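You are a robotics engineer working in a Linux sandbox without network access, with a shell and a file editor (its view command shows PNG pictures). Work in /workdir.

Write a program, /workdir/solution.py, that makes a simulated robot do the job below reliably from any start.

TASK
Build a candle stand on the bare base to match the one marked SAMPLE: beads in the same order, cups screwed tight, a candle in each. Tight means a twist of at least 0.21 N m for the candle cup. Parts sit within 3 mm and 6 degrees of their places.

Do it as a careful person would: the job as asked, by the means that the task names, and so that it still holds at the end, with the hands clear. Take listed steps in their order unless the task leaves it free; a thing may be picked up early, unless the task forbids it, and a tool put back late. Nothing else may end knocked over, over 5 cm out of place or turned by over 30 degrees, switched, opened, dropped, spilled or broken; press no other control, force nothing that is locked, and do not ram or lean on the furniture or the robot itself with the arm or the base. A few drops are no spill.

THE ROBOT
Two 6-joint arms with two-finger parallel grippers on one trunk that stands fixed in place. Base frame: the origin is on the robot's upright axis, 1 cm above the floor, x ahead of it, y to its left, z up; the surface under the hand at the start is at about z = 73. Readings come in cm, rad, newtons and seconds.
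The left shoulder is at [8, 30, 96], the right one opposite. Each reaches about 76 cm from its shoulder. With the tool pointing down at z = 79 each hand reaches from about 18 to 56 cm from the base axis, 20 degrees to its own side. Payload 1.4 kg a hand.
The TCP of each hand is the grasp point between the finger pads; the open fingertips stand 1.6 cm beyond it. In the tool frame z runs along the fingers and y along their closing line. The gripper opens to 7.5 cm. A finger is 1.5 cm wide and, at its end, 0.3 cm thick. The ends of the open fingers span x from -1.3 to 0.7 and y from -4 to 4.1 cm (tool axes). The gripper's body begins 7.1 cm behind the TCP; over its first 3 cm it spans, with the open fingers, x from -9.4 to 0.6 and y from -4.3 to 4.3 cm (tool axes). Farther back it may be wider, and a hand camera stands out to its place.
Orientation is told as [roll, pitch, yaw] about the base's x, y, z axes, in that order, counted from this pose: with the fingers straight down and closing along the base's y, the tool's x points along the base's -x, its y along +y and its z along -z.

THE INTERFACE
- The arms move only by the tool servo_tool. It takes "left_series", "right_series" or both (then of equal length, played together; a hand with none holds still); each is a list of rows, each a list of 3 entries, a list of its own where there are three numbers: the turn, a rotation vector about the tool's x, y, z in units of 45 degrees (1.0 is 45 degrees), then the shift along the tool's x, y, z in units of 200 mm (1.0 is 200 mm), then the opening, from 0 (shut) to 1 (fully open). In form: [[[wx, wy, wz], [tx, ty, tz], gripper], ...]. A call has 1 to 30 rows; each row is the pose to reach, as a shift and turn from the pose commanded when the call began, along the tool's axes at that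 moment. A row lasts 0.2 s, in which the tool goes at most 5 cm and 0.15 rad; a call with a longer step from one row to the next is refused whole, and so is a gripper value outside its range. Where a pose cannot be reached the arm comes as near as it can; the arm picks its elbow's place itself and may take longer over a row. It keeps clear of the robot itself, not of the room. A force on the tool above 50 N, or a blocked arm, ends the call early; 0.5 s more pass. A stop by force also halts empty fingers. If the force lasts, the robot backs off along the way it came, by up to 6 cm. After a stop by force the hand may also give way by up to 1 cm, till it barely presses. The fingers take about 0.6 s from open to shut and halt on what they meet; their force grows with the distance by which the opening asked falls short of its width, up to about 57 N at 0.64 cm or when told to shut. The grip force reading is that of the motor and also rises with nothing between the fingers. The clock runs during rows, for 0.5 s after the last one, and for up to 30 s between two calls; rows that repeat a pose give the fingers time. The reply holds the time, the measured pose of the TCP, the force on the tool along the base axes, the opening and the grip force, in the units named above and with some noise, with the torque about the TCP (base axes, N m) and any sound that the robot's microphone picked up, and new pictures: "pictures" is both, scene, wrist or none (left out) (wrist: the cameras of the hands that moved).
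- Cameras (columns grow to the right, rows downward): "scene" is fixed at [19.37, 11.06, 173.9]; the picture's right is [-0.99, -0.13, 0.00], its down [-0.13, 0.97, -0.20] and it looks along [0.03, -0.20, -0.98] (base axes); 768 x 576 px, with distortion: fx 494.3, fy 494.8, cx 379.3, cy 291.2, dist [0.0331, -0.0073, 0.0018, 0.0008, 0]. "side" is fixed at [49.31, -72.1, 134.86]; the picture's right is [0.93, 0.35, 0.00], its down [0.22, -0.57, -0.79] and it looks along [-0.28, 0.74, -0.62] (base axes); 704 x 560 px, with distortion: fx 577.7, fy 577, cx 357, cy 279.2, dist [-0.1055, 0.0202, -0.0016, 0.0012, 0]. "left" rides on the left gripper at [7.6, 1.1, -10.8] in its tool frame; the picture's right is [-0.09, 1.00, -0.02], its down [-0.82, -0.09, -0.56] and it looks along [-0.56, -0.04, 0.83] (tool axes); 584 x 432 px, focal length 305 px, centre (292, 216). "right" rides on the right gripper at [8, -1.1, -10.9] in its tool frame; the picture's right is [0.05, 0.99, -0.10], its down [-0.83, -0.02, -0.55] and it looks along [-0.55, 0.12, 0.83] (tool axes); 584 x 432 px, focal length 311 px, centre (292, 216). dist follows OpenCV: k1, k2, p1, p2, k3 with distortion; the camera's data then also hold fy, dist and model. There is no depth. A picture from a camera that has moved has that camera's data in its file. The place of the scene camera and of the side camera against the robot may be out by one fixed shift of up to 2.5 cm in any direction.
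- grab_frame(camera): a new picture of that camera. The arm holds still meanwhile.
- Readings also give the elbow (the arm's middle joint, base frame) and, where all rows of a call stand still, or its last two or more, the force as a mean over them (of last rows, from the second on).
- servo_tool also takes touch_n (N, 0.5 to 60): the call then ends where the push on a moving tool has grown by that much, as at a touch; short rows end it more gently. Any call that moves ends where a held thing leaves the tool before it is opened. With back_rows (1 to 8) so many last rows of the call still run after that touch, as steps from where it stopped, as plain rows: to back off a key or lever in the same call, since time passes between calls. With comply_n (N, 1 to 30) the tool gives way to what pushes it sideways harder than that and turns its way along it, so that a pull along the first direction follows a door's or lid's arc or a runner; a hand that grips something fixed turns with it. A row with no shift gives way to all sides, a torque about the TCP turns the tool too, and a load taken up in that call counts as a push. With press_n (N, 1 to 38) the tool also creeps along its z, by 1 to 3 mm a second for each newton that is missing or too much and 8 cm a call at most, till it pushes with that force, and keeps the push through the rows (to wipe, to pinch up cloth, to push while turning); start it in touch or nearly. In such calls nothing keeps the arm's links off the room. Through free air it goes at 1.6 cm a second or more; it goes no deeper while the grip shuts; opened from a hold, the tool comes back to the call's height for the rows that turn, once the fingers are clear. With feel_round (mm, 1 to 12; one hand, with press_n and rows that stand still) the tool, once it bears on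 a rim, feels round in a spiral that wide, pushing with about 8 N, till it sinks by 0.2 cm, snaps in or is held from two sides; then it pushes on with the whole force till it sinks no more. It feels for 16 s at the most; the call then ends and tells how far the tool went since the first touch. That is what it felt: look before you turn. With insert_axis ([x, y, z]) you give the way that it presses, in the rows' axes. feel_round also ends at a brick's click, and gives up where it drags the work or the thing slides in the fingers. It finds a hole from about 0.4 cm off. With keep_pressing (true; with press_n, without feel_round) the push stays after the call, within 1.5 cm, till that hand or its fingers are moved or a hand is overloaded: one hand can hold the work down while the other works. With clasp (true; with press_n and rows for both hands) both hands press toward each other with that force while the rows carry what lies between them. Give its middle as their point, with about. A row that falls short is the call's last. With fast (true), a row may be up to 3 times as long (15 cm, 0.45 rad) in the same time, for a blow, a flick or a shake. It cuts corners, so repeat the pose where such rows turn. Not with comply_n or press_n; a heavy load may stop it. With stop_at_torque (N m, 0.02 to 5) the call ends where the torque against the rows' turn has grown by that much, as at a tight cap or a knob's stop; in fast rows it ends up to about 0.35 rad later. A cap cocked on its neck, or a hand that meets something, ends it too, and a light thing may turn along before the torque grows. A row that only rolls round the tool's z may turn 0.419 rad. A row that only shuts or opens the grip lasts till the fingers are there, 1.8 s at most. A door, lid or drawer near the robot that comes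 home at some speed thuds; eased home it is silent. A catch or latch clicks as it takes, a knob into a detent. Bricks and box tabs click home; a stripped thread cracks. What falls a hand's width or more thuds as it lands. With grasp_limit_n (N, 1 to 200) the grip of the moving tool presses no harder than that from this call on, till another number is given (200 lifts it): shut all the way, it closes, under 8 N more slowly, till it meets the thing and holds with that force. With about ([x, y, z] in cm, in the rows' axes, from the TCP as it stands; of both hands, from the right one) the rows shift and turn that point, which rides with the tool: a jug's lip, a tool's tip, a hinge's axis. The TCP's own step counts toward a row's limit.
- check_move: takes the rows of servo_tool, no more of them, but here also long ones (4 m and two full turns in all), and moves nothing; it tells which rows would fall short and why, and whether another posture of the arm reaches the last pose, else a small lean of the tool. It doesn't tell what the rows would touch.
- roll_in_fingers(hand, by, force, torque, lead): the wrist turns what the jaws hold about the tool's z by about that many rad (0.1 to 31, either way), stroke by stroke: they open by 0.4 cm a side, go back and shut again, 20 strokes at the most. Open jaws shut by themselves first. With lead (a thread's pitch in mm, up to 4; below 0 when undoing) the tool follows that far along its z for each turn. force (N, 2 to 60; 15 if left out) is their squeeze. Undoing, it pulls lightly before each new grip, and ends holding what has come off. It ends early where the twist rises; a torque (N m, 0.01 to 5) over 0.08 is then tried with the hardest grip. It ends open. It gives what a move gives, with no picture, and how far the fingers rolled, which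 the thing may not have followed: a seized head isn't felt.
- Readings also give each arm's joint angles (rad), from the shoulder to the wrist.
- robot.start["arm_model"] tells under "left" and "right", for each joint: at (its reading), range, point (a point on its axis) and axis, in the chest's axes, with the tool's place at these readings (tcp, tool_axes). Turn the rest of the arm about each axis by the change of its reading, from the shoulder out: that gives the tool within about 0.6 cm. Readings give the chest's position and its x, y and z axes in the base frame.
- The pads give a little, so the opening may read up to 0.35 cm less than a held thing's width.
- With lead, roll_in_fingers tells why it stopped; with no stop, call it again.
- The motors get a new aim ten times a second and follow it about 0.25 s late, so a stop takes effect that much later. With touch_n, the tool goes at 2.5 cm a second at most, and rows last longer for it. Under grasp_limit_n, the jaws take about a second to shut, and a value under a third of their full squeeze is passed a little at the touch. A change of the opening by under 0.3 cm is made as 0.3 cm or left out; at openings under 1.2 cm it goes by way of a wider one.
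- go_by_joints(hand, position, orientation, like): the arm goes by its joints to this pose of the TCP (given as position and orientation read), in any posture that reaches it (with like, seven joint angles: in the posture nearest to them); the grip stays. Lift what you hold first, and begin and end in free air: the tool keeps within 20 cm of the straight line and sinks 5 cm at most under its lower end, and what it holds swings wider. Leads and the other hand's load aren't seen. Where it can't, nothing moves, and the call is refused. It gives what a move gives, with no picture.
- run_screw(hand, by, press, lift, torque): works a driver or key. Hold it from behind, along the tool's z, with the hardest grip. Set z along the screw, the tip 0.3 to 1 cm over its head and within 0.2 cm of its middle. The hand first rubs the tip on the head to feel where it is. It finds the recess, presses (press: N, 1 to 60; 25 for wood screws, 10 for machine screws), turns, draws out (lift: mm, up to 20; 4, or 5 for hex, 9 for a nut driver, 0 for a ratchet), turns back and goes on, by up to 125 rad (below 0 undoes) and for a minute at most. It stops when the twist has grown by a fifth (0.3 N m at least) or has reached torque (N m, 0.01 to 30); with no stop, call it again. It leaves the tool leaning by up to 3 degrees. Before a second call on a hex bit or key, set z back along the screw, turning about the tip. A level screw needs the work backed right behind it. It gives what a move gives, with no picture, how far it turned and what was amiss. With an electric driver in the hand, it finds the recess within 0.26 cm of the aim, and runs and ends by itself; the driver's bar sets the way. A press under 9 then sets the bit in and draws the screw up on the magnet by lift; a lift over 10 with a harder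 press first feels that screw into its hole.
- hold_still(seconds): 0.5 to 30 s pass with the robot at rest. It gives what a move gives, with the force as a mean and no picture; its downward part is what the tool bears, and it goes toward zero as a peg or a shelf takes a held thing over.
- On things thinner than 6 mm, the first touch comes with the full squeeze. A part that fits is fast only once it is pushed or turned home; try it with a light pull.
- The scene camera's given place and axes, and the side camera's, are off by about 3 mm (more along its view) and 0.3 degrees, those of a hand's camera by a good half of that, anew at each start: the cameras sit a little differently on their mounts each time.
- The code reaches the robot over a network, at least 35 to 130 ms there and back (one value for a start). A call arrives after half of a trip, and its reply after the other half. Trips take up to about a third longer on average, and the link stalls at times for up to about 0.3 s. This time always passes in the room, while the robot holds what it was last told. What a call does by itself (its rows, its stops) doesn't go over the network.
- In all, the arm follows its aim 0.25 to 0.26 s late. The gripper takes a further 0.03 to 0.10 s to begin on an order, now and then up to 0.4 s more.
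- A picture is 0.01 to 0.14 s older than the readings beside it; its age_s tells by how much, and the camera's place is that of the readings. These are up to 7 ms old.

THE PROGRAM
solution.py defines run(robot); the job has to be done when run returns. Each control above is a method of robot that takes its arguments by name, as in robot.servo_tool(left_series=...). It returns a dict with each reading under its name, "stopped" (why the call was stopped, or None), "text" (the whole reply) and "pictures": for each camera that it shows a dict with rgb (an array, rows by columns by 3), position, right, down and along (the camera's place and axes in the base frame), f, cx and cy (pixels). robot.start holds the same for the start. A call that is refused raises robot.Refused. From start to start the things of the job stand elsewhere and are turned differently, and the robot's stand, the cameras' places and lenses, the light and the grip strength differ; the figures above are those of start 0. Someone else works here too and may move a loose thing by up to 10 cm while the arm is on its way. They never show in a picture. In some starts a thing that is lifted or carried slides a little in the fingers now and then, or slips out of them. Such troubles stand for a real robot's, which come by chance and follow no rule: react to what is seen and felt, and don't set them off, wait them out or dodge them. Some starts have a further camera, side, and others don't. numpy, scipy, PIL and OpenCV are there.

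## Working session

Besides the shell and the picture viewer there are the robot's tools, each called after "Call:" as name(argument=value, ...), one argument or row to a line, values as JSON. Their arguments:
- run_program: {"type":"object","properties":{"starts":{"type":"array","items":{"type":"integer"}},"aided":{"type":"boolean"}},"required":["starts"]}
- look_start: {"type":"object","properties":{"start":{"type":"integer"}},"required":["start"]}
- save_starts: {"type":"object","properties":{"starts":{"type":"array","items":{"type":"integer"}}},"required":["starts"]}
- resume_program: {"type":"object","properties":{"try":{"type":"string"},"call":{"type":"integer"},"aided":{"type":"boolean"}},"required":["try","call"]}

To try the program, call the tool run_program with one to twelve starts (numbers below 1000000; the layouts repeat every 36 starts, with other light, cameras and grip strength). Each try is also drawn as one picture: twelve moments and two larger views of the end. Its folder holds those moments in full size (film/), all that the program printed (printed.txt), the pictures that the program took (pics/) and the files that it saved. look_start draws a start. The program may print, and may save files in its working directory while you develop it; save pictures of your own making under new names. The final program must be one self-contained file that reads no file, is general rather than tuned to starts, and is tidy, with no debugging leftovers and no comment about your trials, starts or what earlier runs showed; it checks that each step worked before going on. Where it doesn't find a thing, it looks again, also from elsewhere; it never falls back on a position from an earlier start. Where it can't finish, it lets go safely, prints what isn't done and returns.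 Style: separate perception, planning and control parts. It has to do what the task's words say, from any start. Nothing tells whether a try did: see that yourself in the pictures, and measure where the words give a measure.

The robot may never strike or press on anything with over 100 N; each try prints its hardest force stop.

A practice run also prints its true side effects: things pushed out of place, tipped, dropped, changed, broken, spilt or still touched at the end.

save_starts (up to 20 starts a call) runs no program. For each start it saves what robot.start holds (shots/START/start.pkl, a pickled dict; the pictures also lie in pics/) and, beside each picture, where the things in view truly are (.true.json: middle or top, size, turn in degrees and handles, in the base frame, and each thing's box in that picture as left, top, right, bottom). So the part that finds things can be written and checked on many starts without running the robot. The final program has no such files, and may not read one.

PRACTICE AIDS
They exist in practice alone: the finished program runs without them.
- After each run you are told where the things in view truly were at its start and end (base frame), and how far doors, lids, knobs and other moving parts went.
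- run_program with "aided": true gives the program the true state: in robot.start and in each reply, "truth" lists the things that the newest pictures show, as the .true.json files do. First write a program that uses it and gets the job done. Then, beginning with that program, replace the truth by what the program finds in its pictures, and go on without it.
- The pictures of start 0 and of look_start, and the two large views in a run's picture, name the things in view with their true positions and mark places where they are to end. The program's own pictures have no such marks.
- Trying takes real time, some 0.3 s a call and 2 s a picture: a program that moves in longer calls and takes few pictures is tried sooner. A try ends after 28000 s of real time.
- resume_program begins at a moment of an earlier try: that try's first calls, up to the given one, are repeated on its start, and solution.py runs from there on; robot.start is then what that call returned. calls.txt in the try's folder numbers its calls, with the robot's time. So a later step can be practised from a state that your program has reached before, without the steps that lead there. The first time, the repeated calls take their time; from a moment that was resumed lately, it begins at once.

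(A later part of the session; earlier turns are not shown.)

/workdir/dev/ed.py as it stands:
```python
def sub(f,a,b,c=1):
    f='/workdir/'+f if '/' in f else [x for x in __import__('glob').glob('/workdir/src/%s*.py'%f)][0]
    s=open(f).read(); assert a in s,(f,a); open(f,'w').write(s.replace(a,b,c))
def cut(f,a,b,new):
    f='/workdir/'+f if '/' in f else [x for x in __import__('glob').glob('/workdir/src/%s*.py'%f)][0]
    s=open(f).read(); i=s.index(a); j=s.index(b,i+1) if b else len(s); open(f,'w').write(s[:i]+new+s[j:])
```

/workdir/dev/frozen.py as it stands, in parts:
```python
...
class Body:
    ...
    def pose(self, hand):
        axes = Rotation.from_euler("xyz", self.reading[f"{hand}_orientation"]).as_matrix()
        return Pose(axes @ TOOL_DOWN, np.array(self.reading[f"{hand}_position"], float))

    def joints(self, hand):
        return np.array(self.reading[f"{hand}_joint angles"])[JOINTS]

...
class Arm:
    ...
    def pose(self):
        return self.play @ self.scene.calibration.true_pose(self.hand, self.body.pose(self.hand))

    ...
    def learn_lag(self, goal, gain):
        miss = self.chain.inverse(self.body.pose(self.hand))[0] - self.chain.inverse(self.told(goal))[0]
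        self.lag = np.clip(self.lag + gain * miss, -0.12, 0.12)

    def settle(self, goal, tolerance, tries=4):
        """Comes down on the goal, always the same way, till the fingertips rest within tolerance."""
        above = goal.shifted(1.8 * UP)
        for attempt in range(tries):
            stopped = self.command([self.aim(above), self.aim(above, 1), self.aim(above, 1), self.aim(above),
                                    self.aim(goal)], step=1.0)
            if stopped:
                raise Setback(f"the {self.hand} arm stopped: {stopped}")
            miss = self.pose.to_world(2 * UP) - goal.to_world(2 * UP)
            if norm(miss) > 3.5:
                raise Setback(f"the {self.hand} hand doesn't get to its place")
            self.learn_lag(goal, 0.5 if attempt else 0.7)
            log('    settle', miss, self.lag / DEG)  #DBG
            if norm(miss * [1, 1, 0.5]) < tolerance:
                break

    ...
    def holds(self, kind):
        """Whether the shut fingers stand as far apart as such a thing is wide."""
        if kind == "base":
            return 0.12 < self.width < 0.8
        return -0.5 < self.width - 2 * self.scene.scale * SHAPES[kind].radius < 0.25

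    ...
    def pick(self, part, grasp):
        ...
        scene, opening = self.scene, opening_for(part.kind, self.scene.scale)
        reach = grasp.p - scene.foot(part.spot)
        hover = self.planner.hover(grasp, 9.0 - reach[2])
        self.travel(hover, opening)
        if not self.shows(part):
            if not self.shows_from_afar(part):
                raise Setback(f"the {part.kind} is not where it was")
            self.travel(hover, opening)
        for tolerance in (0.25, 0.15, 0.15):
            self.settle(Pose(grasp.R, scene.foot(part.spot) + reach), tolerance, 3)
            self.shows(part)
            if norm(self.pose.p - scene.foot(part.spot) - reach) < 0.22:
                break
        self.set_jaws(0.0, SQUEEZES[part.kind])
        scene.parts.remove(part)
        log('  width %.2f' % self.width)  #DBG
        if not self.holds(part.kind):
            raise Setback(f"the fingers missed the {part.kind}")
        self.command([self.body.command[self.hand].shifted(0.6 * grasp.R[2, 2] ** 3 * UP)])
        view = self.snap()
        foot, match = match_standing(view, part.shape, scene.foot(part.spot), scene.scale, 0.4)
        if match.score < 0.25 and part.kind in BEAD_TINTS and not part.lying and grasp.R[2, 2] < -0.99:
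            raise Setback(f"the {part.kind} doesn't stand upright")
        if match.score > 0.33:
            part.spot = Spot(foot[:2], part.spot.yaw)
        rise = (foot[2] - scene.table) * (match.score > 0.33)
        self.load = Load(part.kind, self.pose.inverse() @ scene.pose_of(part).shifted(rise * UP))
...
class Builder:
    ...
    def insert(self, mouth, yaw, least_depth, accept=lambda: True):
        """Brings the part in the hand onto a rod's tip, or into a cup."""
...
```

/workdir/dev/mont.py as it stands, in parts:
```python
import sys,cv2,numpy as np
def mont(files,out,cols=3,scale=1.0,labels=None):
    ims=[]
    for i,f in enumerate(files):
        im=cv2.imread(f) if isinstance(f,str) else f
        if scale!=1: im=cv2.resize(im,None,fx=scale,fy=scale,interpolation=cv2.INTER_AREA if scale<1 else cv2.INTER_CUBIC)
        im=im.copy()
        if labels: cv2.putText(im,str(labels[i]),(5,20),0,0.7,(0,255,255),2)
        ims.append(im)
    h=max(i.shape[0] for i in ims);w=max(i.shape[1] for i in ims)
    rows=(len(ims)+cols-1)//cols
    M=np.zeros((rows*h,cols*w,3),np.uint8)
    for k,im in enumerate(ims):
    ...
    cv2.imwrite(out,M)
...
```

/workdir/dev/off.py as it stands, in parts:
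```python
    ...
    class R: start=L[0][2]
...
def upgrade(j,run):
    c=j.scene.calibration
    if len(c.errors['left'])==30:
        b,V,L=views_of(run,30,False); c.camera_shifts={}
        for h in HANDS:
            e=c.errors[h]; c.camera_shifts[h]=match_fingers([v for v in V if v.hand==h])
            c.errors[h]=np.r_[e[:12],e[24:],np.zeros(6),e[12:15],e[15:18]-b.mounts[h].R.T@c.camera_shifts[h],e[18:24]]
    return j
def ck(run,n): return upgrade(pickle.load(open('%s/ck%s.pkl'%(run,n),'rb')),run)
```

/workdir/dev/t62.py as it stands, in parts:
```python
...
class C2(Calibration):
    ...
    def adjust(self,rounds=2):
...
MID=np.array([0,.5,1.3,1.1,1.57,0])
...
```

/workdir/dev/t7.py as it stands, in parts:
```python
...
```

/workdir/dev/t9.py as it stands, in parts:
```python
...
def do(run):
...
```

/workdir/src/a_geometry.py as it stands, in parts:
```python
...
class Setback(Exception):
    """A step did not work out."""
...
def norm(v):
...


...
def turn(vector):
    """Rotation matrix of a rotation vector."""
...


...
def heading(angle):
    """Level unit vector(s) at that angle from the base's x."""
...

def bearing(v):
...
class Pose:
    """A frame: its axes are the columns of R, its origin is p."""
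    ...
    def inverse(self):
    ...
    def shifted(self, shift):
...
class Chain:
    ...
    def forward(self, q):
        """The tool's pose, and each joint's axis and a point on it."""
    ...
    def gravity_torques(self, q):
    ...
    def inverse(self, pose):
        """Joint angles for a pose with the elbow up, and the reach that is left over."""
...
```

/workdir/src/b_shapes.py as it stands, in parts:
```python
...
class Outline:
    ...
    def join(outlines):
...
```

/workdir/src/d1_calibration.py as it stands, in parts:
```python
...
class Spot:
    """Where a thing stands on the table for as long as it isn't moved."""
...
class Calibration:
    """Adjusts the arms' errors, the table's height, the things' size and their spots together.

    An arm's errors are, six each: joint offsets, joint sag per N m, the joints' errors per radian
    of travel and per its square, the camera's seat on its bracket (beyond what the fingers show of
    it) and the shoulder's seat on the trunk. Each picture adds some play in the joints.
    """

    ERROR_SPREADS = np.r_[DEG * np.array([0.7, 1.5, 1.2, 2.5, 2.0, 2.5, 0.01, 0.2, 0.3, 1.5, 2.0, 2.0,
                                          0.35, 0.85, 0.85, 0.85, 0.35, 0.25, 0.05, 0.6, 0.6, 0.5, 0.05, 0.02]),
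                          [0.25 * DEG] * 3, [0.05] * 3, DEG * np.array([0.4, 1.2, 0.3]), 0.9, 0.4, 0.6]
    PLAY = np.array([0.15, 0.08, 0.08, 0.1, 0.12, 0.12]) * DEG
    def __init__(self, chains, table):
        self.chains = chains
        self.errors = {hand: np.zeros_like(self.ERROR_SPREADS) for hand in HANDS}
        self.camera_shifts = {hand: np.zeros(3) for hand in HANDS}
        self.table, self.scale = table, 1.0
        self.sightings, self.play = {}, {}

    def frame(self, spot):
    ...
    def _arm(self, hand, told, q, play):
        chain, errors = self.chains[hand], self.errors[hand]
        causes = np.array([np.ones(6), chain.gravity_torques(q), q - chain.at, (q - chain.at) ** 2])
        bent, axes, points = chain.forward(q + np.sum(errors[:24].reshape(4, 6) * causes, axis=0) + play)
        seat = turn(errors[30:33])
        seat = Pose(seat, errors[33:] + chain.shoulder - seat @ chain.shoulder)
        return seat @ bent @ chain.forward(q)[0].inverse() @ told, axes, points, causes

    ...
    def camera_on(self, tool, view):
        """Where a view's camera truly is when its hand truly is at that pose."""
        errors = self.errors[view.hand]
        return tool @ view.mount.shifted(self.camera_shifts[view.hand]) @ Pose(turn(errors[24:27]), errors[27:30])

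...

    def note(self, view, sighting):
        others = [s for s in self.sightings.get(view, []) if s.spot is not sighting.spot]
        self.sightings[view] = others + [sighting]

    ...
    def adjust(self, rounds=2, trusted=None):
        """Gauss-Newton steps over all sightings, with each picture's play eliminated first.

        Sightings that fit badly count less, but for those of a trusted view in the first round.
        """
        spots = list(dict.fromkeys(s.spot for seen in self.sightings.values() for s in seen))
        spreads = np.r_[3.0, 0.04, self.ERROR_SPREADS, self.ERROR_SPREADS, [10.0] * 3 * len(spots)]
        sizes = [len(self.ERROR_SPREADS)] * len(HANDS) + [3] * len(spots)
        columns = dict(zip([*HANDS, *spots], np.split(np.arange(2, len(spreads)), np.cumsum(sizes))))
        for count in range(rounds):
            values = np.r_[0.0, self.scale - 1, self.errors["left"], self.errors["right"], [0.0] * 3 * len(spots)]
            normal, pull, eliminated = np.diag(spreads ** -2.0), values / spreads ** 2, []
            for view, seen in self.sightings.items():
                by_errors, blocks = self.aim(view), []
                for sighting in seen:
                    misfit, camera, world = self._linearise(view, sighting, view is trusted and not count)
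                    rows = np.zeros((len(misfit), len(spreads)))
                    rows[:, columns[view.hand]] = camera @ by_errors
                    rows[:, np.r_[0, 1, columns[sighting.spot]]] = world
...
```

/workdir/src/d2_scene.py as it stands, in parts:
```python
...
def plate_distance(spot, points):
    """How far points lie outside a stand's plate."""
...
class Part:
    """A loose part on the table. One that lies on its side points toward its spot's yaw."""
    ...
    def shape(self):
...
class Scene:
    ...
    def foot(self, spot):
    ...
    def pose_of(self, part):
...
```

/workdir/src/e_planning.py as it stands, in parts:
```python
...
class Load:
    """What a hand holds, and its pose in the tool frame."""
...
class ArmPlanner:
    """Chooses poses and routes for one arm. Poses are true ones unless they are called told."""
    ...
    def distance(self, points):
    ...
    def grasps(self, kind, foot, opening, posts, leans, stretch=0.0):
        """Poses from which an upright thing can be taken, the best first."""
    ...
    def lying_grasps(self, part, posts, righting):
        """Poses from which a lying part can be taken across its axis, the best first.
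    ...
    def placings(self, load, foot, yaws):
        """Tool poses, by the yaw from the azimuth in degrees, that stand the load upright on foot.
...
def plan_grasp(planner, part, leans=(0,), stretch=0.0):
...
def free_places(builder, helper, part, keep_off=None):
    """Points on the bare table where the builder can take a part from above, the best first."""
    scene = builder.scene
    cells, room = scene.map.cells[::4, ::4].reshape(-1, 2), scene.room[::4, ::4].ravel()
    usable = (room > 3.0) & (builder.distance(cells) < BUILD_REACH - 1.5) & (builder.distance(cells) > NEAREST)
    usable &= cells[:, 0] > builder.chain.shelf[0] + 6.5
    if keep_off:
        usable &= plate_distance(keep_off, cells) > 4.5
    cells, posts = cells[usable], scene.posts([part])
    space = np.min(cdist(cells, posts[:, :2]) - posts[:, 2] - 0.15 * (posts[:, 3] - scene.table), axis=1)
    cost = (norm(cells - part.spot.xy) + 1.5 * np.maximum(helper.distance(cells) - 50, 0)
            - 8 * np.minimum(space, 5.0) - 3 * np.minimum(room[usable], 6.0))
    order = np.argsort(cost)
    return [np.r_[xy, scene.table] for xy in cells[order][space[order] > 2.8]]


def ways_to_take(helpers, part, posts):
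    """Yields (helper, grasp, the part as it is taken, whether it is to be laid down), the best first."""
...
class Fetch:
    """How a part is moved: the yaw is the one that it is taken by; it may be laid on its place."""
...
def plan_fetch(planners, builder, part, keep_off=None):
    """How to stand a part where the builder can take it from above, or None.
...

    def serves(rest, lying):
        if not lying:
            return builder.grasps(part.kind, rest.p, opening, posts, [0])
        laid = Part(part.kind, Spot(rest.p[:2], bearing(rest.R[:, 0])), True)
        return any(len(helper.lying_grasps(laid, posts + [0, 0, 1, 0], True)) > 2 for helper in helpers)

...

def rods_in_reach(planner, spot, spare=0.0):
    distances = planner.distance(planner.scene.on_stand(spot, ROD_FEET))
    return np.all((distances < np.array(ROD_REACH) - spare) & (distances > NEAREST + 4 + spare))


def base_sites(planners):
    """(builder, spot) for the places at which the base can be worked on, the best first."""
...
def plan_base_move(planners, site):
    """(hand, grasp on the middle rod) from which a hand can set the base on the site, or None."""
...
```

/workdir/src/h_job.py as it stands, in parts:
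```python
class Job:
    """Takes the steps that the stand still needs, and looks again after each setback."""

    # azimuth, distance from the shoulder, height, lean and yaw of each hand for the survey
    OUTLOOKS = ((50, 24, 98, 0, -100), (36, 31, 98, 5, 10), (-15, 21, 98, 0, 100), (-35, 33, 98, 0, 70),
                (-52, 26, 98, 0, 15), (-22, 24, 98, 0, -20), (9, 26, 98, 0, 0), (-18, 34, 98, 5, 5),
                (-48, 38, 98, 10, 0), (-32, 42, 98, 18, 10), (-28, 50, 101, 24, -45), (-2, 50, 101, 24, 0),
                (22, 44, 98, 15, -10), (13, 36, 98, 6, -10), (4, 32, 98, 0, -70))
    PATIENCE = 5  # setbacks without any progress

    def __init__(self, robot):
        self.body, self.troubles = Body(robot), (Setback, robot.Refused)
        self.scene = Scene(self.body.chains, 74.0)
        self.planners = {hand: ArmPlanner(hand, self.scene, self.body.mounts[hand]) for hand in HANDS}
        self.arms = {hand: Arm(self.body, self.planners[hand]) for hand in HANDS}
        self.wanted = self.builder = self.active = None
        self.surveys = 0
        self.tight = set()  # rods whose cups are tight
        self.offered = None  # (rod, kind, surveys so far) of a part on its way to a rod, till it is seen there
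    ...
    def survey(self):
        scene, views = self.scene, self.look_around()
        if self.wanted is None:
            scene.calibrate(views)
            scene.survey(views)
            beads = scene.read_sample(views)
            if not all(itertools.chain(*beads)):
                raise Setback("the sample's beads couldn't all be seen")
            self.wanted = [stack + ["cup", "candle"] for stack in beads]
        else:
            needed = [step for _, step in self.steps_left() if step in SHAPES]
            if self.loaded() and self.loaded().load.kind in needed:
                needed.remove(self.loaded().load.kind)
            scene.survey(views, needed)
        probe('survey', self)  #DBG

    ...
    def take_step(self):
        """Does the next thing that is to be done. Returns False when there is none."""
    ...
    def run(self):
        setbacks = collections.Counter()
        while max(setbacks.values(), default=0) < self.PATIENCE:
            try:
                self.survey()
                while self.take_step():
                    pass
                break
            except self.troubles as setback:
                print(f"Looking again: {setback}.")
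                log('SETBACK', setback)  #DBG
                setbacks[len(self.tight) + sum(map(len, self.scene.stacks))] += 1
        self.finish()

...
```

```bash
cd /workdir && cat > dev/t63.py <<'EOF'
import sys; sys.path.insert(0,'dev')
from t62 import *
PI=np.array([0,1,1,1,0,0.])
def inv(sp,p=1): return [(lambda q,c:(1/q[[2]*6]-.7)**p,sp*PI)]
for d,n0 in (('runs/026_start20',630),('runs/026_start20',320),('runs/026_start19',790),('runs/026_start23',290),('runs/026_start23',200),('runs/026_start16',300),('runs/026_start24',310)):
    n=min(n for n in (int(f.split('ck')[-1][:-4]) for f in glob.glob(d+'/ck*.pkl')) if n>n0)
    c0=ck(d,n).scene.calibration; c0.__class__=C2; c0.extra=[]; e0=c0.adjust(8); print(d,n,'%.3f'%c0.scale,min(v.joints[2] for v in c0.sightings))
    for quad in (1,0):
      o=[]
      for name,ex in {'inv.5':inv(.5),'inv1':inv(1),'inv2':inv(2),'sq':inv(1,2),'both':inv(1)+inv(.5,2),'x':inv(1)+[(lambda q,c:(q-MID)[[1]*6],PI)]}.items():
        c=copy.deepcopy(c0); c.extra=ex
        if not quad: c.ERROR_SPREADS=c.ERROR_SPREADS.copy(); c.ERROR_SPREADS[18:24]=1e-7
        o.append('%s %.0f %.3f'%(name,c.adjust(6)-e0,c.scale))
        if name=='inv2': o.append(str(c.errors['left'][37:40]/DEG))
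      print('  ',' | '.join(o))
ch=c.chains['left']
for q2 in (.2,.3,.4,.5,.6,.8): print(q2,ch.inverse(ch.forward(np.array([0,1,q2,1,1.57,0]))[0])[1])
EOF
python3 dev/t63.py
```

```text
runs/026_start20 654 1.009 0.51
   inv.5 -18 1.006 | inv1 -20 1.005 | inv2 -16 1.005 | [0.11 0.02 1.92] | sq -20 1.006 | both -20 1.005 | x -15 1.005
   inv.5 -20 1.005 | inv1 -21 1.005 | inv2 -17 1.005 | [ 0.03 -0.29  1.89] | sq -22 1.005 | both -22 1.005 | x -17 1.004
runs/026_start20 340 1.010 0.51
   inv.5 -14 1.006 | inv1 -14 1.006 | inv2 -10 1.005 | [-0.36  1.33  1.02] | sq -19 1.006 | both -16 1.006 | x -12 1.007
   inv.5 -17 1.007 | inv1 -17 1.006 | inv2 -12 1.005 | [-0.38  1.13  1.04] | sq -23 1.006 | both -19 1.006 | x -14 1.007
runs/026_start19 795 1.006 0.524
   inv.5 -5 1.005 | inv1 -3 1.005 | inv2 2 1.004 | [ 0.45 -0.57  0.42] | sq -6 1.003 | both -3 1.004 | x -0 1.006
   inv.5 -8 1.005 | inv1 -6 1.004 | inv2 -1 1.004 | [ 0.34 -0.65  0.39] | sq -9 1.003 | both -6 1.003 | x -2 1.005
runs/026_start23 293 0.991 0.506
   inv.5 -83 0.984 | inv1 -92 0.983 | inv2 -91 0.982 | [-1.96  2.96  0.71] | sq -85 0.982 | both -92 0.983 | x -90 0.985
   inv.5 -65 0.985 | inv1 -77 0.984 | inv2 -79 0.982 | [-1.71  3.89  0.8 ] | sq -57 0.983 | both -77 0.983 | x -78 0.986
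runs/026_start23 217 0.990 0.524
   inv.5 -35 0.987 | inv1 -40 0.986 | inv2 -40 0.982 | [-2.55  3.82 -0.17] | sq -30 0.987 | both -39 0.985 | x -37 0.986
   inv.5 -22 0.988 | inv1 -31 0.987 | inv2 -33 0.983 | [-2.37  4.62  0.05] | sq -15 0.987 | both -31 0.986 | x -29 0.988
runs/026_start16 308 0.959 0.513
   inv.5 5 0.960 | inv1 10 0.960 | inv2 16 0.961 | [ 0.53 -0.63  0.56] | sq 14 0.960 | both 14 0.960 | x 14 0.961
   inv.5 1 0.960 | inv1 6 0.960 | inv2 12 0.961 | [ 0.53 -0.82  0.64] | sq 10 0.960 | both 11 0.960 | x 11 0.961
runs/026_start24 319 1.007 0.539
   inv.5 5 1.007 | inv1 9 1.007 | inv2 15 1.007 | [-0.35  0.53 -0.26] | sq 11 1.007 | both 12 1.007 | x 14 1.007
   inv.5 1 1.008 | inv1 5 1.007 | inv2 11 1.007 | [-0.33  0.63 -0.22] | sq 7 1.007 | both 9 1.007 | x 11 1.007
0.2 0.012253150818622771
0.3 0.025479965632648316
0.4 0.16761578807944488
0.5 0.4383047962623934
0.6 0.8368693318874563
0.8 2.013315934030537
```

```bash
cd /workdir && python3 - <<'EOF'
import sys; sys.path.insert(0,'dev')
from ed import *
cut('d1','    An arm\'s errors are','    PLAY =','''    An arm's errors come in sixes. Its joints are off by a fixed angle, by sag for each N m, with
    their travel and its square, and as the elbow straightens. Then there are the camera's seat on
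    its bracket (beyond what the fingers show of it) and the shoulder's seat on the trunk.
    Each picture adds some play in the joints.
    """

    JOINT_SPREADS = DEG * np.array([[0.7, 1.5, 1.2, 2.5, 2.0, 2.5], [0.01, 0.2, 0.3, 1.5, 2.0, 2.0],
                                    [0.35, 0.85, 0.85, 0.85, 0.35, 0.25], [0.01, 0.4, 0.4, 0.4, 0.01, 0.01],
                                    [0.01, 1.0, 1.0, 1.0, 0.01, 0.01]])
    ERROR_SPREADS = np.r_[JOINT_SPREADS.ravel(), [0.25 * DEG] * 3, [0.05] * 3,
                          0.4 * DEG, 1.2 * DEG, 0.3 * DEG, 0.9, 0.4, 0.6]
''')
cut('d1','        causes = np.array','        return seat @ bent','''        travel, straightness = q - chain.at, np.full(6, 1 / max(q[2], 0.35) - 0.7)
        causes = np.array([np.ones(6), chain.gravity_torques(q), travel, travel ** 2, straightness])
        bent, axes, points = chain.forward(q + np.sum(errors[:30].reshape(5, 6) * causes, axis=0) + play)
        seat = turn(errors[36:39])
        seat = Pose(seat, errors[39:] + chain.shoulder - seat @ chain.shoulder)
''')
sub('d1','Pose(turn(errors[24:27]), errors[27:30])','Pose(turn(errors[30:33]), errors[33:36])')
sub('d1','''        self.table, self.scale = table, 1.0
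''','''        self.table, self.scale = table, 1.0
        self.expected_scale, self.scale_spread = 1.0, 0.04
''')
sub('d1','np.r_[3.0, 0.04, self.ERROR','np.r_[3.0, self.scale_spread, self.ERROR')
sub('d1','''values = np.r_[0.0, self.scale - 1, self.errors["left"], self.errors["right"], [0.0] * 3 * len(spots)]''','''values = np.r_[0.0, self.scale - self.expected_scale, self.errors["left"], self.errors["right"],
                           [0.0] * 3 * len(spots)]''')
sub('d1','''    def note(self''','''    def keep_scale(self):
        self.expected_scale, self.scale_spread = self.scale, 0.0003

    def note(self''')
sub('h_','''            self.wanted = [stack + ["cup", "candle"] for stack in beads]
''','''            self.wanted = [stack + ["cup", "candle"] for stack in beads]
            scene.calibration.keep_scale()
''')
# settle without winding up against the table
sub('g_','''    def settle(self, goal, tolerance, tries=4):
        """Comes down on the goal, always the same way, till the fingertips rest within tolerance."""
''','''    def settle(self, goal, tolerance, tries=4, may_touch=False):
        """Comes down on the goal, always the same way, till the fingertips rest within tolerance.

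        Where they may touch something, they aren't pressed much harder for staying too high.
        """
''')
sub('g_','''            self.learn_lag(goal, 0.5 if attempt else 0.7)
''','''            self.learn_lag(goal.shifted(may_touch * max(miss[2] - 0.12, 0) * UP), 0.5 if attempt else 0.7)
''')
sub('g_','''        for tolerance in (0.25, 0.15, 0.15):
            self.settle(Pose(grasp.R, scene.foot(part.spot) + reach), tolerance, 3)
''','''        for rise, tolerance in ((0.8, 0.25), (0.0, 0.18), (0.0, 0.15)):
            self.settle(Pose(grasp.R, scene.foot(part.spot) + reach + rise * UP), tolerance, 3, may_touch=not rise)
''')
sub('g_','''        if not self.holds(part.kind):
            raise Setback(f"the fingers missed the {part.kind}")
''','''        if not self.holds(part.kind) or norm(self.pose.p - scene.foot(part.spot) - reach) > 1.1:
            raise Setback(f"the fingers missed the {part.kind}")
''')
cut('e_','    def serves(rest, lying):','def rods_in_reach','''    def serves(helper, load, place, spare, lying):
        placing = helper.placing(load, place, opening, posts + [0, 0, spare, 0])
        if not placing:
            return False
        rest = placing @ load.pose
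        if not lying:
            return builder.grasps(part.kind, rest.p, opening, posts, [0])
        laid = Part(part.kind, Spot(rest.p[:2], bearing(rest.R[:, 0])), True)
        return any(len(each.lying_grasps(laid, posts + [0, 0, 1, 0], True)) > 2 for each in helpers)

    for helper, grasp, taken, lying in ways_to_take(helpers, part, posts):
        load = Load(part.kind, grasp.inverse() @ scene.pose_of(taken))
        load = load.laid(scene.scale) if lying else load
        within = (place for place in free_places(builder, helper, part, keep_off)
                  if any(map(helper.chain.reaches, helper.placings(load, place, (0, 60, -60)).values())))
        leeways = 0.9 * heading(np.arange(4) * np.pi / 2), np.zeros((1, 3))
        for leeway, place in itertools.product(leeways, itertools.islice(within, 0, 450, 3)):
            if all(serves(helper, load, near, taken.shape.radius * lying, lying) for near in place + leeway):
                return Fetch(helper.hand, grasp, taken.spot.yaw, place, lying)
    return None


''')
sub('e_','''    usable &= cells[:, 0] > builder.chain.shelf[0] + 6.5
''','''    usable &= (cells[:, 0] > builder.chain.shelf[0] + 6.5) & (norm(cells - part.spot.xy) > 1.5)
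''')
sub('h_','''    PATIENCE = 5  # setbacks without any progress
''','''    PATIENCE = 5  # setbacks without any progress
    MOST_STEPS = 70  # between two surveys
''')
sub('h_','''                while self.take_step():
                    pass
                break
''','''                if all(self.take_step() for _ in range(self.MOST_STEPS)):
                    raise Setback("the work makes no headway")
                break
''')
sub('dev/off.py','np.zeros(6),e[12:15]','np.zeros(12),e[12:15]')
EOF
cat dev/t13.py; cat dev/t9.py
```

```text
from off import *
ims=[]
for r in SURVEYS[int(sys.argv[1])::2]:
    sc,V,s=pickle.load(open('/tmp/sc%s.pkl'%r[5:],'rb')); t=time.time()
    pl={h:ArmPlanner(h,sc,[v for v in V if v.hand==h][0].mount) for h in HANDS}
    im=np.dstack([np.clip(sc.room*40,0,120)+sc.map.wood*60]*3).astype(np.uint8)
    ix=lambda p:tuple(np.round(sc.map.index(p))[::-1].astype(int))
    for p in sc.posts(): cv2.circle(im,ix(p),int(p[2]/.3),(0,int(min(255,40+10*(p[3]-sc.table))),255),1)
    sites=base_sites(pl); t1=time.time()-t
    for k,(bu,site) in enumerate(sites[:10]):
        mv=True if site is sc.base else plan_base_move(pl,site)
        if mv: break
    out='%d %s site#%d/%d %s blocked %d'%(no(r),bu.hand,k,len(sites),mv if mv in(True,None) else '%s lean %.0f'%(mv[0],np.arccos(-mv[1].R[2,2])/DEG),sum(plate_distance(site,p.spot.xy)<3.3 for p in sc.parts))
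    sc.base=site
    cv2.polylines(im,[np.array([ix(p) for p in sc.on_stand(site,plate_outline().points)])],True,(0,255,0),1)
    for p in sorted(sc.parts,key=lambda p:(p.kind in('cup','candle'),bu.distance(p.spot.xy))):
        if not plan_grasp(bu,p):
            f=plan_fetch(pl,bu,p)
            if f is None: out+=' [FAIL %s %.1f]'%(p.kind,min(q.distance(p.spot.xy) for q in pl.values())); continue
            out+=' %s%.0f'%(f[0][0],np.arccos(min(1,-f[1].R[2,2]))/DEG); cv2.arrowedLine(im,ix(p.spot.xy),ix(f[2]),(255,255,0),1,tipLength=.05); p.spot=Spot(f[2][:2])
        if p.kind in BEAD_TINTS: sc.parts.remove(p)
    print(out,'%.0fs %.0fs'%(t1,time.time()-t)); ims.append(im[::-1,::-1].copy())

from t7 import *
def do(run):
    b,V,L=views_of(run,None if run<'runs/011' else 22 if run<'runs/018' else 30); sc=Scene(b.chains,74.); t=time.time(); sc.calibrate(V); sc.survey(V); T=truth_of(no(run))
    B=np.array([t['centre'][:2] for t in T if 'bead' in t['name']]); X=np.array([p.spot.xy for p in sc.parts if p.kind in BEAD_TINTS][:7])
    s,a,t0,r=sim(X,B[norm(B[:,None]-X[None]).argmin(0)]); tr=lambda p:(lambda z:np.array([z.real,z.imag]))(s*np.exp(1j*a*DEG)*complex(*p)+t0)
    good={};bad=[];err=0
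    for p in sc.parts:
        tt=min(T,key=lambda t:norm(tr(p.spot.xy)-t['centre'][:2])); d=norm(tr(p.spot.xy)-tt['centre'][:2])
        if d<.6 and p.kind in tt['name'].replace('candle cup','cup'): good.setdefault(p.kind,[]).append(p.score); err=max(err,d)
        else: bad.append('%s%s %.2f'%(p.kind,np.round(p.spot.xy),p.score))
    tb=[t for t in T if 'bare' in t['name']][0]
    print(no(run),'%.0fs'%(time.time()-t),sum(map(len,good.values())),' '.join('%s %.2f'%(k[:3],min(v)) for k,v in sorted(good.items())),'err %.2f'%err,'base %.2f %.1f'%(norm(tr(sc.base.xy)-tb['centre'][:2]),wrap(sc.base.yaw/DEG+a-tb['yaw'],180)),'sc %.3f'%(sc.scale*s/(max(tb['size'])/23.1)),
      '/'.join(''.join((k or '?')[0] for k in r) for r in sc.read_sample(V)),bad[:3])
    return sc,V,max(tb['size'])/23.1/s
if __name__=='__main__':
    ims=[]
    S.log=lambda *a:print(a[0][6:],end=' ') if a[0].startswith('stand') and float(a[0][6:])>.2 else 0
    for run in SURVEYS[int(sys.argv[1])::2]:
        try: sc,V,_=do(run)
        except Exception as e: print(run,"ERR",repr(e)); continue
        for v in V: del v.truth

        pickle.dump((sc,V,_),open('/tmp/sc%s.pkl'%run[5:],'wb'))
```

```bash
cd /workdir && cat > dev/t13.py <<'EOF'
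from t9 import *
S.log=lambda *a:print(a[0][6:],end=' ') if a[0].startswith('stand') and float(a[0][6:])>.2 else 0
for r in sorted(glob.glob('runs/'+sys.argv[2]))[int(sys.argv[1])::2]:
    sc,V,s=do(r); t=time.time()
    pl={h:ArmPlanner(h,sc,[v for v in V if v.hand==h][0].mount) for h in HANDS}
    sites=base_sites(pl); t1=time.time()-t
    for k,(bu,site) in enumerate(sites[:30]):
        mv=True if site is sc.base else plan_base_move(pl,site)
        if mv: break
    out='   %s site#%d/%d %s blocked %d'%(bu.hand,k,len(sites),mv if mv in(True,None) else '%s lean %.0f'%(mv[0],np.arccos(-mv[1].R[2,2])/DEG),sum(plate_distance(site,p.spot.xy)<3.3 for p in sc.parts))
    sc.base=site
    for p in sorted(sc.parts,key=lambda p:(p.kind=='candle',p.kind=='cup',bu.distance(p.spot.xy))):
        if p.kind not in BEAD_TINTS: sc.stacks=[x[:-1] for x in sc.FULL]
        if not plan_grasp(bu,p):
            t2=time.time(); f=plan_fetch(pl,bu,p)
            if f is None: out+=' [FAIL %s %.1f]'%(p.kind,min(q.distance(p.spot.xy) for q in pl.values())); continue
            out+=' %s%.0f(%.0f,%.0fs)'%(f.hand[0],np.arccos(min(1,-f.grasp.R[2,2]))/DEG,bu.distance(f.place),time.time()-t2)
        sc.parts.remove(p)
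    print(out,'%.0fs'%t1,flush=True)
EOF
export OMP_NUM_THREADS=1 OPENBLAS_NUM_THREADS=1; (cd /workdir; PYTHONPATH=dev python3 dev/t13.py 0 '026*' > /tmp/a0.txt 2>&1 & PYTHONPATH=dev python3 dev/t13.py 1 '026*' > /tmp/a1.txt 2>&1; wait); cat /tmp/a0.txt /tmp/a1.txt
```

```text
Traceback (most recent call last):
  File "/workdir/dev/t13.py", line 1, in <module>
    from t9 import *
  File "/workdir/dev/t9.py", line 1, in <module>
    from t7 import *
  File "/workdir/dev/t7.py", line 1, in <module>
    from t6 import *
  File "/workdir/dev/t6.py", line 1, in <module>
    from off import *
  File "/workdir/dev/off.py", line 3, in <module>
    S=load()
  File "/workdir/dev/harness.py", line 12, in load
    for f in sorted(glob.glob('/workdir/src/*.py')): exec(compile(open(f).read(),f,'exec'),m.__dict__)
                                                     ~~~~^^^^^^^^^^^^^^^^^^^^^^^^^^^^^^^^^^^^^^^^^^^^^
  File "/workdir/src/a_geometry.py", line 14, in <module>
    import cv2
ModuleNotFoundError: No module named 'cv2'
Traceback (most recent call last):
  File "/workdir/dev/t13.py", line 1, in <module>
    from t9 import *
  File "/workdir/dev/t9.py", line 1, in <module>
    from t7 import *
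  File "/workdir/dev/t7.py", line 1, in <module>
    from t6 import *
  File "/workdir/dev/t6.py", line 1, in <module>
    from off import *
  File "/workdir/dev/off.py", line 3, in <module>
    S=load()
  File "/workdir/dev/harness.py", line 12, in load
    for f in sorted(glob.glob('/workdir/src/*.py')): exec(compile(open(f).read(),f,'exec'),m.__dict__)
                                                     ~~~~^^^^^^^^^^^^^^^^^^^^^^^^^^^^^^^^^^^^^^^^^^^^^
  File "/workdir/src/a_geometry.py", line 14, in <module>
    import cv2
ModuleNotFoundError: No module named 'cv2'
```

```bash
cd /workdir && ls && ls src dev && wc -l src/* && cat dev/t13.py
```

```text
dev
pics
runs
shots
solution.py
src
start0
view
dev:
__pycache__
build.py
cal0.py
ed.py
exp_lay.py
exp_sync.py
final.py
fingers.pkl
fr0.py
frozen.py
harness.py
lib0.py
lib1.py
live.py
mont.py
moves.py
off.py
ov.py
ov0.py
pecks.py
picks.py
plan_view.py
pm.py
pm2.py
pnp0.py
prof.py
resume.txt
sb.py
slides.py
stub.py
summ.py
t1.py
t10.py
t11.py
t12.py
t13.py
t14.py
t15.py
t16.py
t17.py
t18.py
t19.py
t2.py
t20.py
t21.py
t22.py
t23.py
t24.py
t25.py
t26.py
t27.py
t3.py
t30.py
t31.py
t32.py
t33.py
t4.py
t40.py
t41.py
t42.py
t43.py
t44.py
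t45.py
t46.py
t47.py
t48.py
t5.py
t50.py
t51.py
t52.py
t53.py
t54.py
t55.py
t6.py
t60.py
t61.py
t62.py
t63.py
t64.py
t65.py
t66.py
t67.py
t68.py
t69.py
t7.py
t8.py
t9.py

src:
a_geometry.py
b_shapes.py
c_pictures.py
d1_calibration.py
d2_scene.py
e_planning.py
f_motion.py
g_arm.py
h_job.py
   181 src/a_geometry.py
   196 src/b_shapes.py
   255 src/c_pictures.py
   141 src/d1_calibration.py
   453 src/d2_scene.py
   396 src/e_planning.py
    73 src/f_motion.py
   460 src/g_arm.py
   203 src/h_job.py
  2358 total
from t9 import *
S.log=lambda *a:print(a[0][6:],end=' ') if a[0].startswith('stand') and float(a[0][6:])>.2 else 0
for r in sorted(glob.glob('runs/'+sys.argv[2]))[int(sys.argv[1])::2]:
    sc,V,s=do(r); t=time.time()
    pl={h:ArmPlanner(h,sc,[v for v in V if v.hand==h][0].mount) for h in HANDS}
    sites=base_sites(pl); t1=time.time()-t
    for k,(bu,site) in enumerate(sites[:30]):
        mv=True if site is sc.base else plan_base_move(pl,site)
        if mv: break
    out='   %s site#%d/%d %s blocked %d'%(bu.hand,k,len(sites),mv if mv in(True,None) else '%s lean %.0f'%(mv[0],np.arccos(-mv[1].R[2,2])/DEG),sum(plate_distance(site,p.spot.xy)<3.3 for p in sc.parts))
    sc.base=site
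    for p in sorted(sc.parts,key=lambda p:(p.kind=='candle',p.kind=='cup',bu.distance(p.spot.xy))):
        if p.kind not in BEAD_TINTS: sc.stacks=[x[:-1] for x in sc.FULL]
        if not plan_grasp(bu,p):
            t2=time.time(); f=plan_fetch(pl,bu,p)
            if f is None: out+=' [FAIL %s %.1f]'%(p.kind,min(q.distance(p.spot.xy) for q in pl.values())); continue
            out+=' %s%.0f(%.0f,%.0fs)'%(f.hand[0],np.arccos(min(1,-f.grasp.R[2,2]))/DEG,bu.distance(f.place),time.time()-t2)
        sc.parts.remove(p)
    print(out,'%.0fs'%t1,flush=True)
```

```bash
cd /workdir && (OMP_NUM_THREADS=1 python3 dev/t13.py 0 '026*' > /tmp/o0.txt 2>&1 & OMP_NUM_THREADS=1 python3 dev/t13.py 1 '026*' > /tmp/o1.txt 2>&1; wait); cat /tmp/o0.txt /tmp/o1.txt
```

```text
0.40 0.63 15 33s 14 can 0.66 cry 0.58 cup 0.51 met 0.52 pea 0.59 err 0.10 base 0.07 0.4 sc 1.001 cp/mpcm/cp []
   left site#0/5237 left lean 0 blocked 0 r0(25,1s) r0(25,1s) r0(45,1s) l28(44,1s) 1s
0.41 0.58 18 32s 14 can 0.68 cry 0.48 cup 0.43 met 0.58 pea 0.48 err 0.08 base 0.04 -0.2 sc 1.002 cp/mpcm/cp []
   right site#0/3072 right lean 20 blocked 0 l0(44,0s) l0(44,0s) l0(44,0s) l0(44,0s) l0(44,0s) l0(44,0s) l0(45,0s) l28(45,0s) r28(45,0s) l28(45,0s) 1s
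0.41 0.59 20 31s 14 can 0.73 cry 0.52 cup 0.47 met 0.52 pea 0.59 err 0.09 base 0.01 0.2 sc 1.001 cp/mpcm/cp []
   left site#0/1414 left lean 35 blocked 0 r20(45,1s) r0(45,0s) r0(43,0s) r0(45,1s) r0(45,1s) 1s
0.40 0.60 23 29s 14 can 0.69 cry 0.50 cup 0.40 met 0.43 pea 0.57 err 0.20 base 0.01 0.1 sc 1.004 cp/mpcm/cp []
   left site#0/4029 left lean 20 blocked 0 r0(25,1s) r35(33,1s) l42(45,1s) r0(30,1s) r28(31,1s) 1s
0.44 0.52 25 30s 14 can 0.69 cry 0.52 cup 0.52 met 0.55 pea 0.53 err 0.11 base 0.05 0.1 sc 1.002 cp/mpcm/cp []
   right site#0/4530 right lean 0 blocked 0 l0(45,1s) l0(45,1s) l35(37,1s) l0(45,1s) l0(45,1s) r12(21,1s) 1s
0.38 0.59 27 35s 14 can 0.70 cry 0.55 cup 0.49 met 0.58 pea 0.60 err 0.08 base 0.06 0.2 sc 0.999 cp/mpcm/cp []
   left site#0/4722 left lean 0 blocked 0 l20(45,1s) r0(45,1s) r28(45,1s) 1s
0.38 0.61 16 33s 14 can 0.70 cry 0.54 cup 0.40 met 0.39 pea 0.56 err 0.11 base 0.07 0.1 sc 0.999 cp/mpcm/cp []
   right site#0/1266 right lean 0 blocked 0 l0(45,1s) r20(45,0s) l0(45,0s) r48(45,0s) l0(45,0s) r28(42,0s) r35(42,0s) 1s
0.43 0.55 19 32s 14 can 0.55 cry 0.50 cup 0.46 met 0.55 pea 0.52 err 0.09 base 0.08 -0.3 sc 1.001 cp/mpcm/cp []
   right site#0/4497 True blocked 0 l25(38,3s) l25(44,1s) l0(45,1s) l0(45,1s) l0(45,1s) l0(45,0s) r12(45,0s) 1s
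0.42 0.59 22 29s 14 can 0.67 cry 0.46 cup 0.43 met 0.49 pea 0.56 err 0.16 base 0.05 0.1 sc 0.999 cp/mpcm/cp []
   left site#0/3817 True blocked 0 r0(44,1s) l20(45,1s) r0(45,1s) 1s
0.31 0.61 24 34s 14 can 0.74 cry 0.57 cup 0.54 met 0.43 pea 0.60 err 0.07 base 0.03 0.4 sc 1.003 cp/mpcm/cp []
   left site#0/1877 left lean 0 blocked 1 l28(45,1s) l42(45,1s) r0(34,1s) r52(45,1s) l35(41,7s) r0(45,1s) 1s
0.44 0.60 26 33s 14 can 0.72 cry 0.55 cup 0.52 met 0.55 pea 0.63 err 0.10 base 0.06 -0.2 sc 0.998 cp/mpcm/cp []
   left site#0/3842 True blocked 0 l12(45,1s) l12(45,1s) r0(45,1s) r0(45,1s) r25(45,1s) 1s
0.45 0.54 28 32s 14 can 0.68 cry 0.49 cup 0.42 met 0.50 pea 0.53 err 0.11 base 0.05 0.2 sc 1.004 cp/mpcm/cp []
   right site#0/4174 right lean 0 blocked 0 l0(45,0s) l0(45,0s) l0(45,0s) r35(45,0s) l0(45,0s) l0(45,0s) r25(44,0s) r28(45,0s) 1s
```

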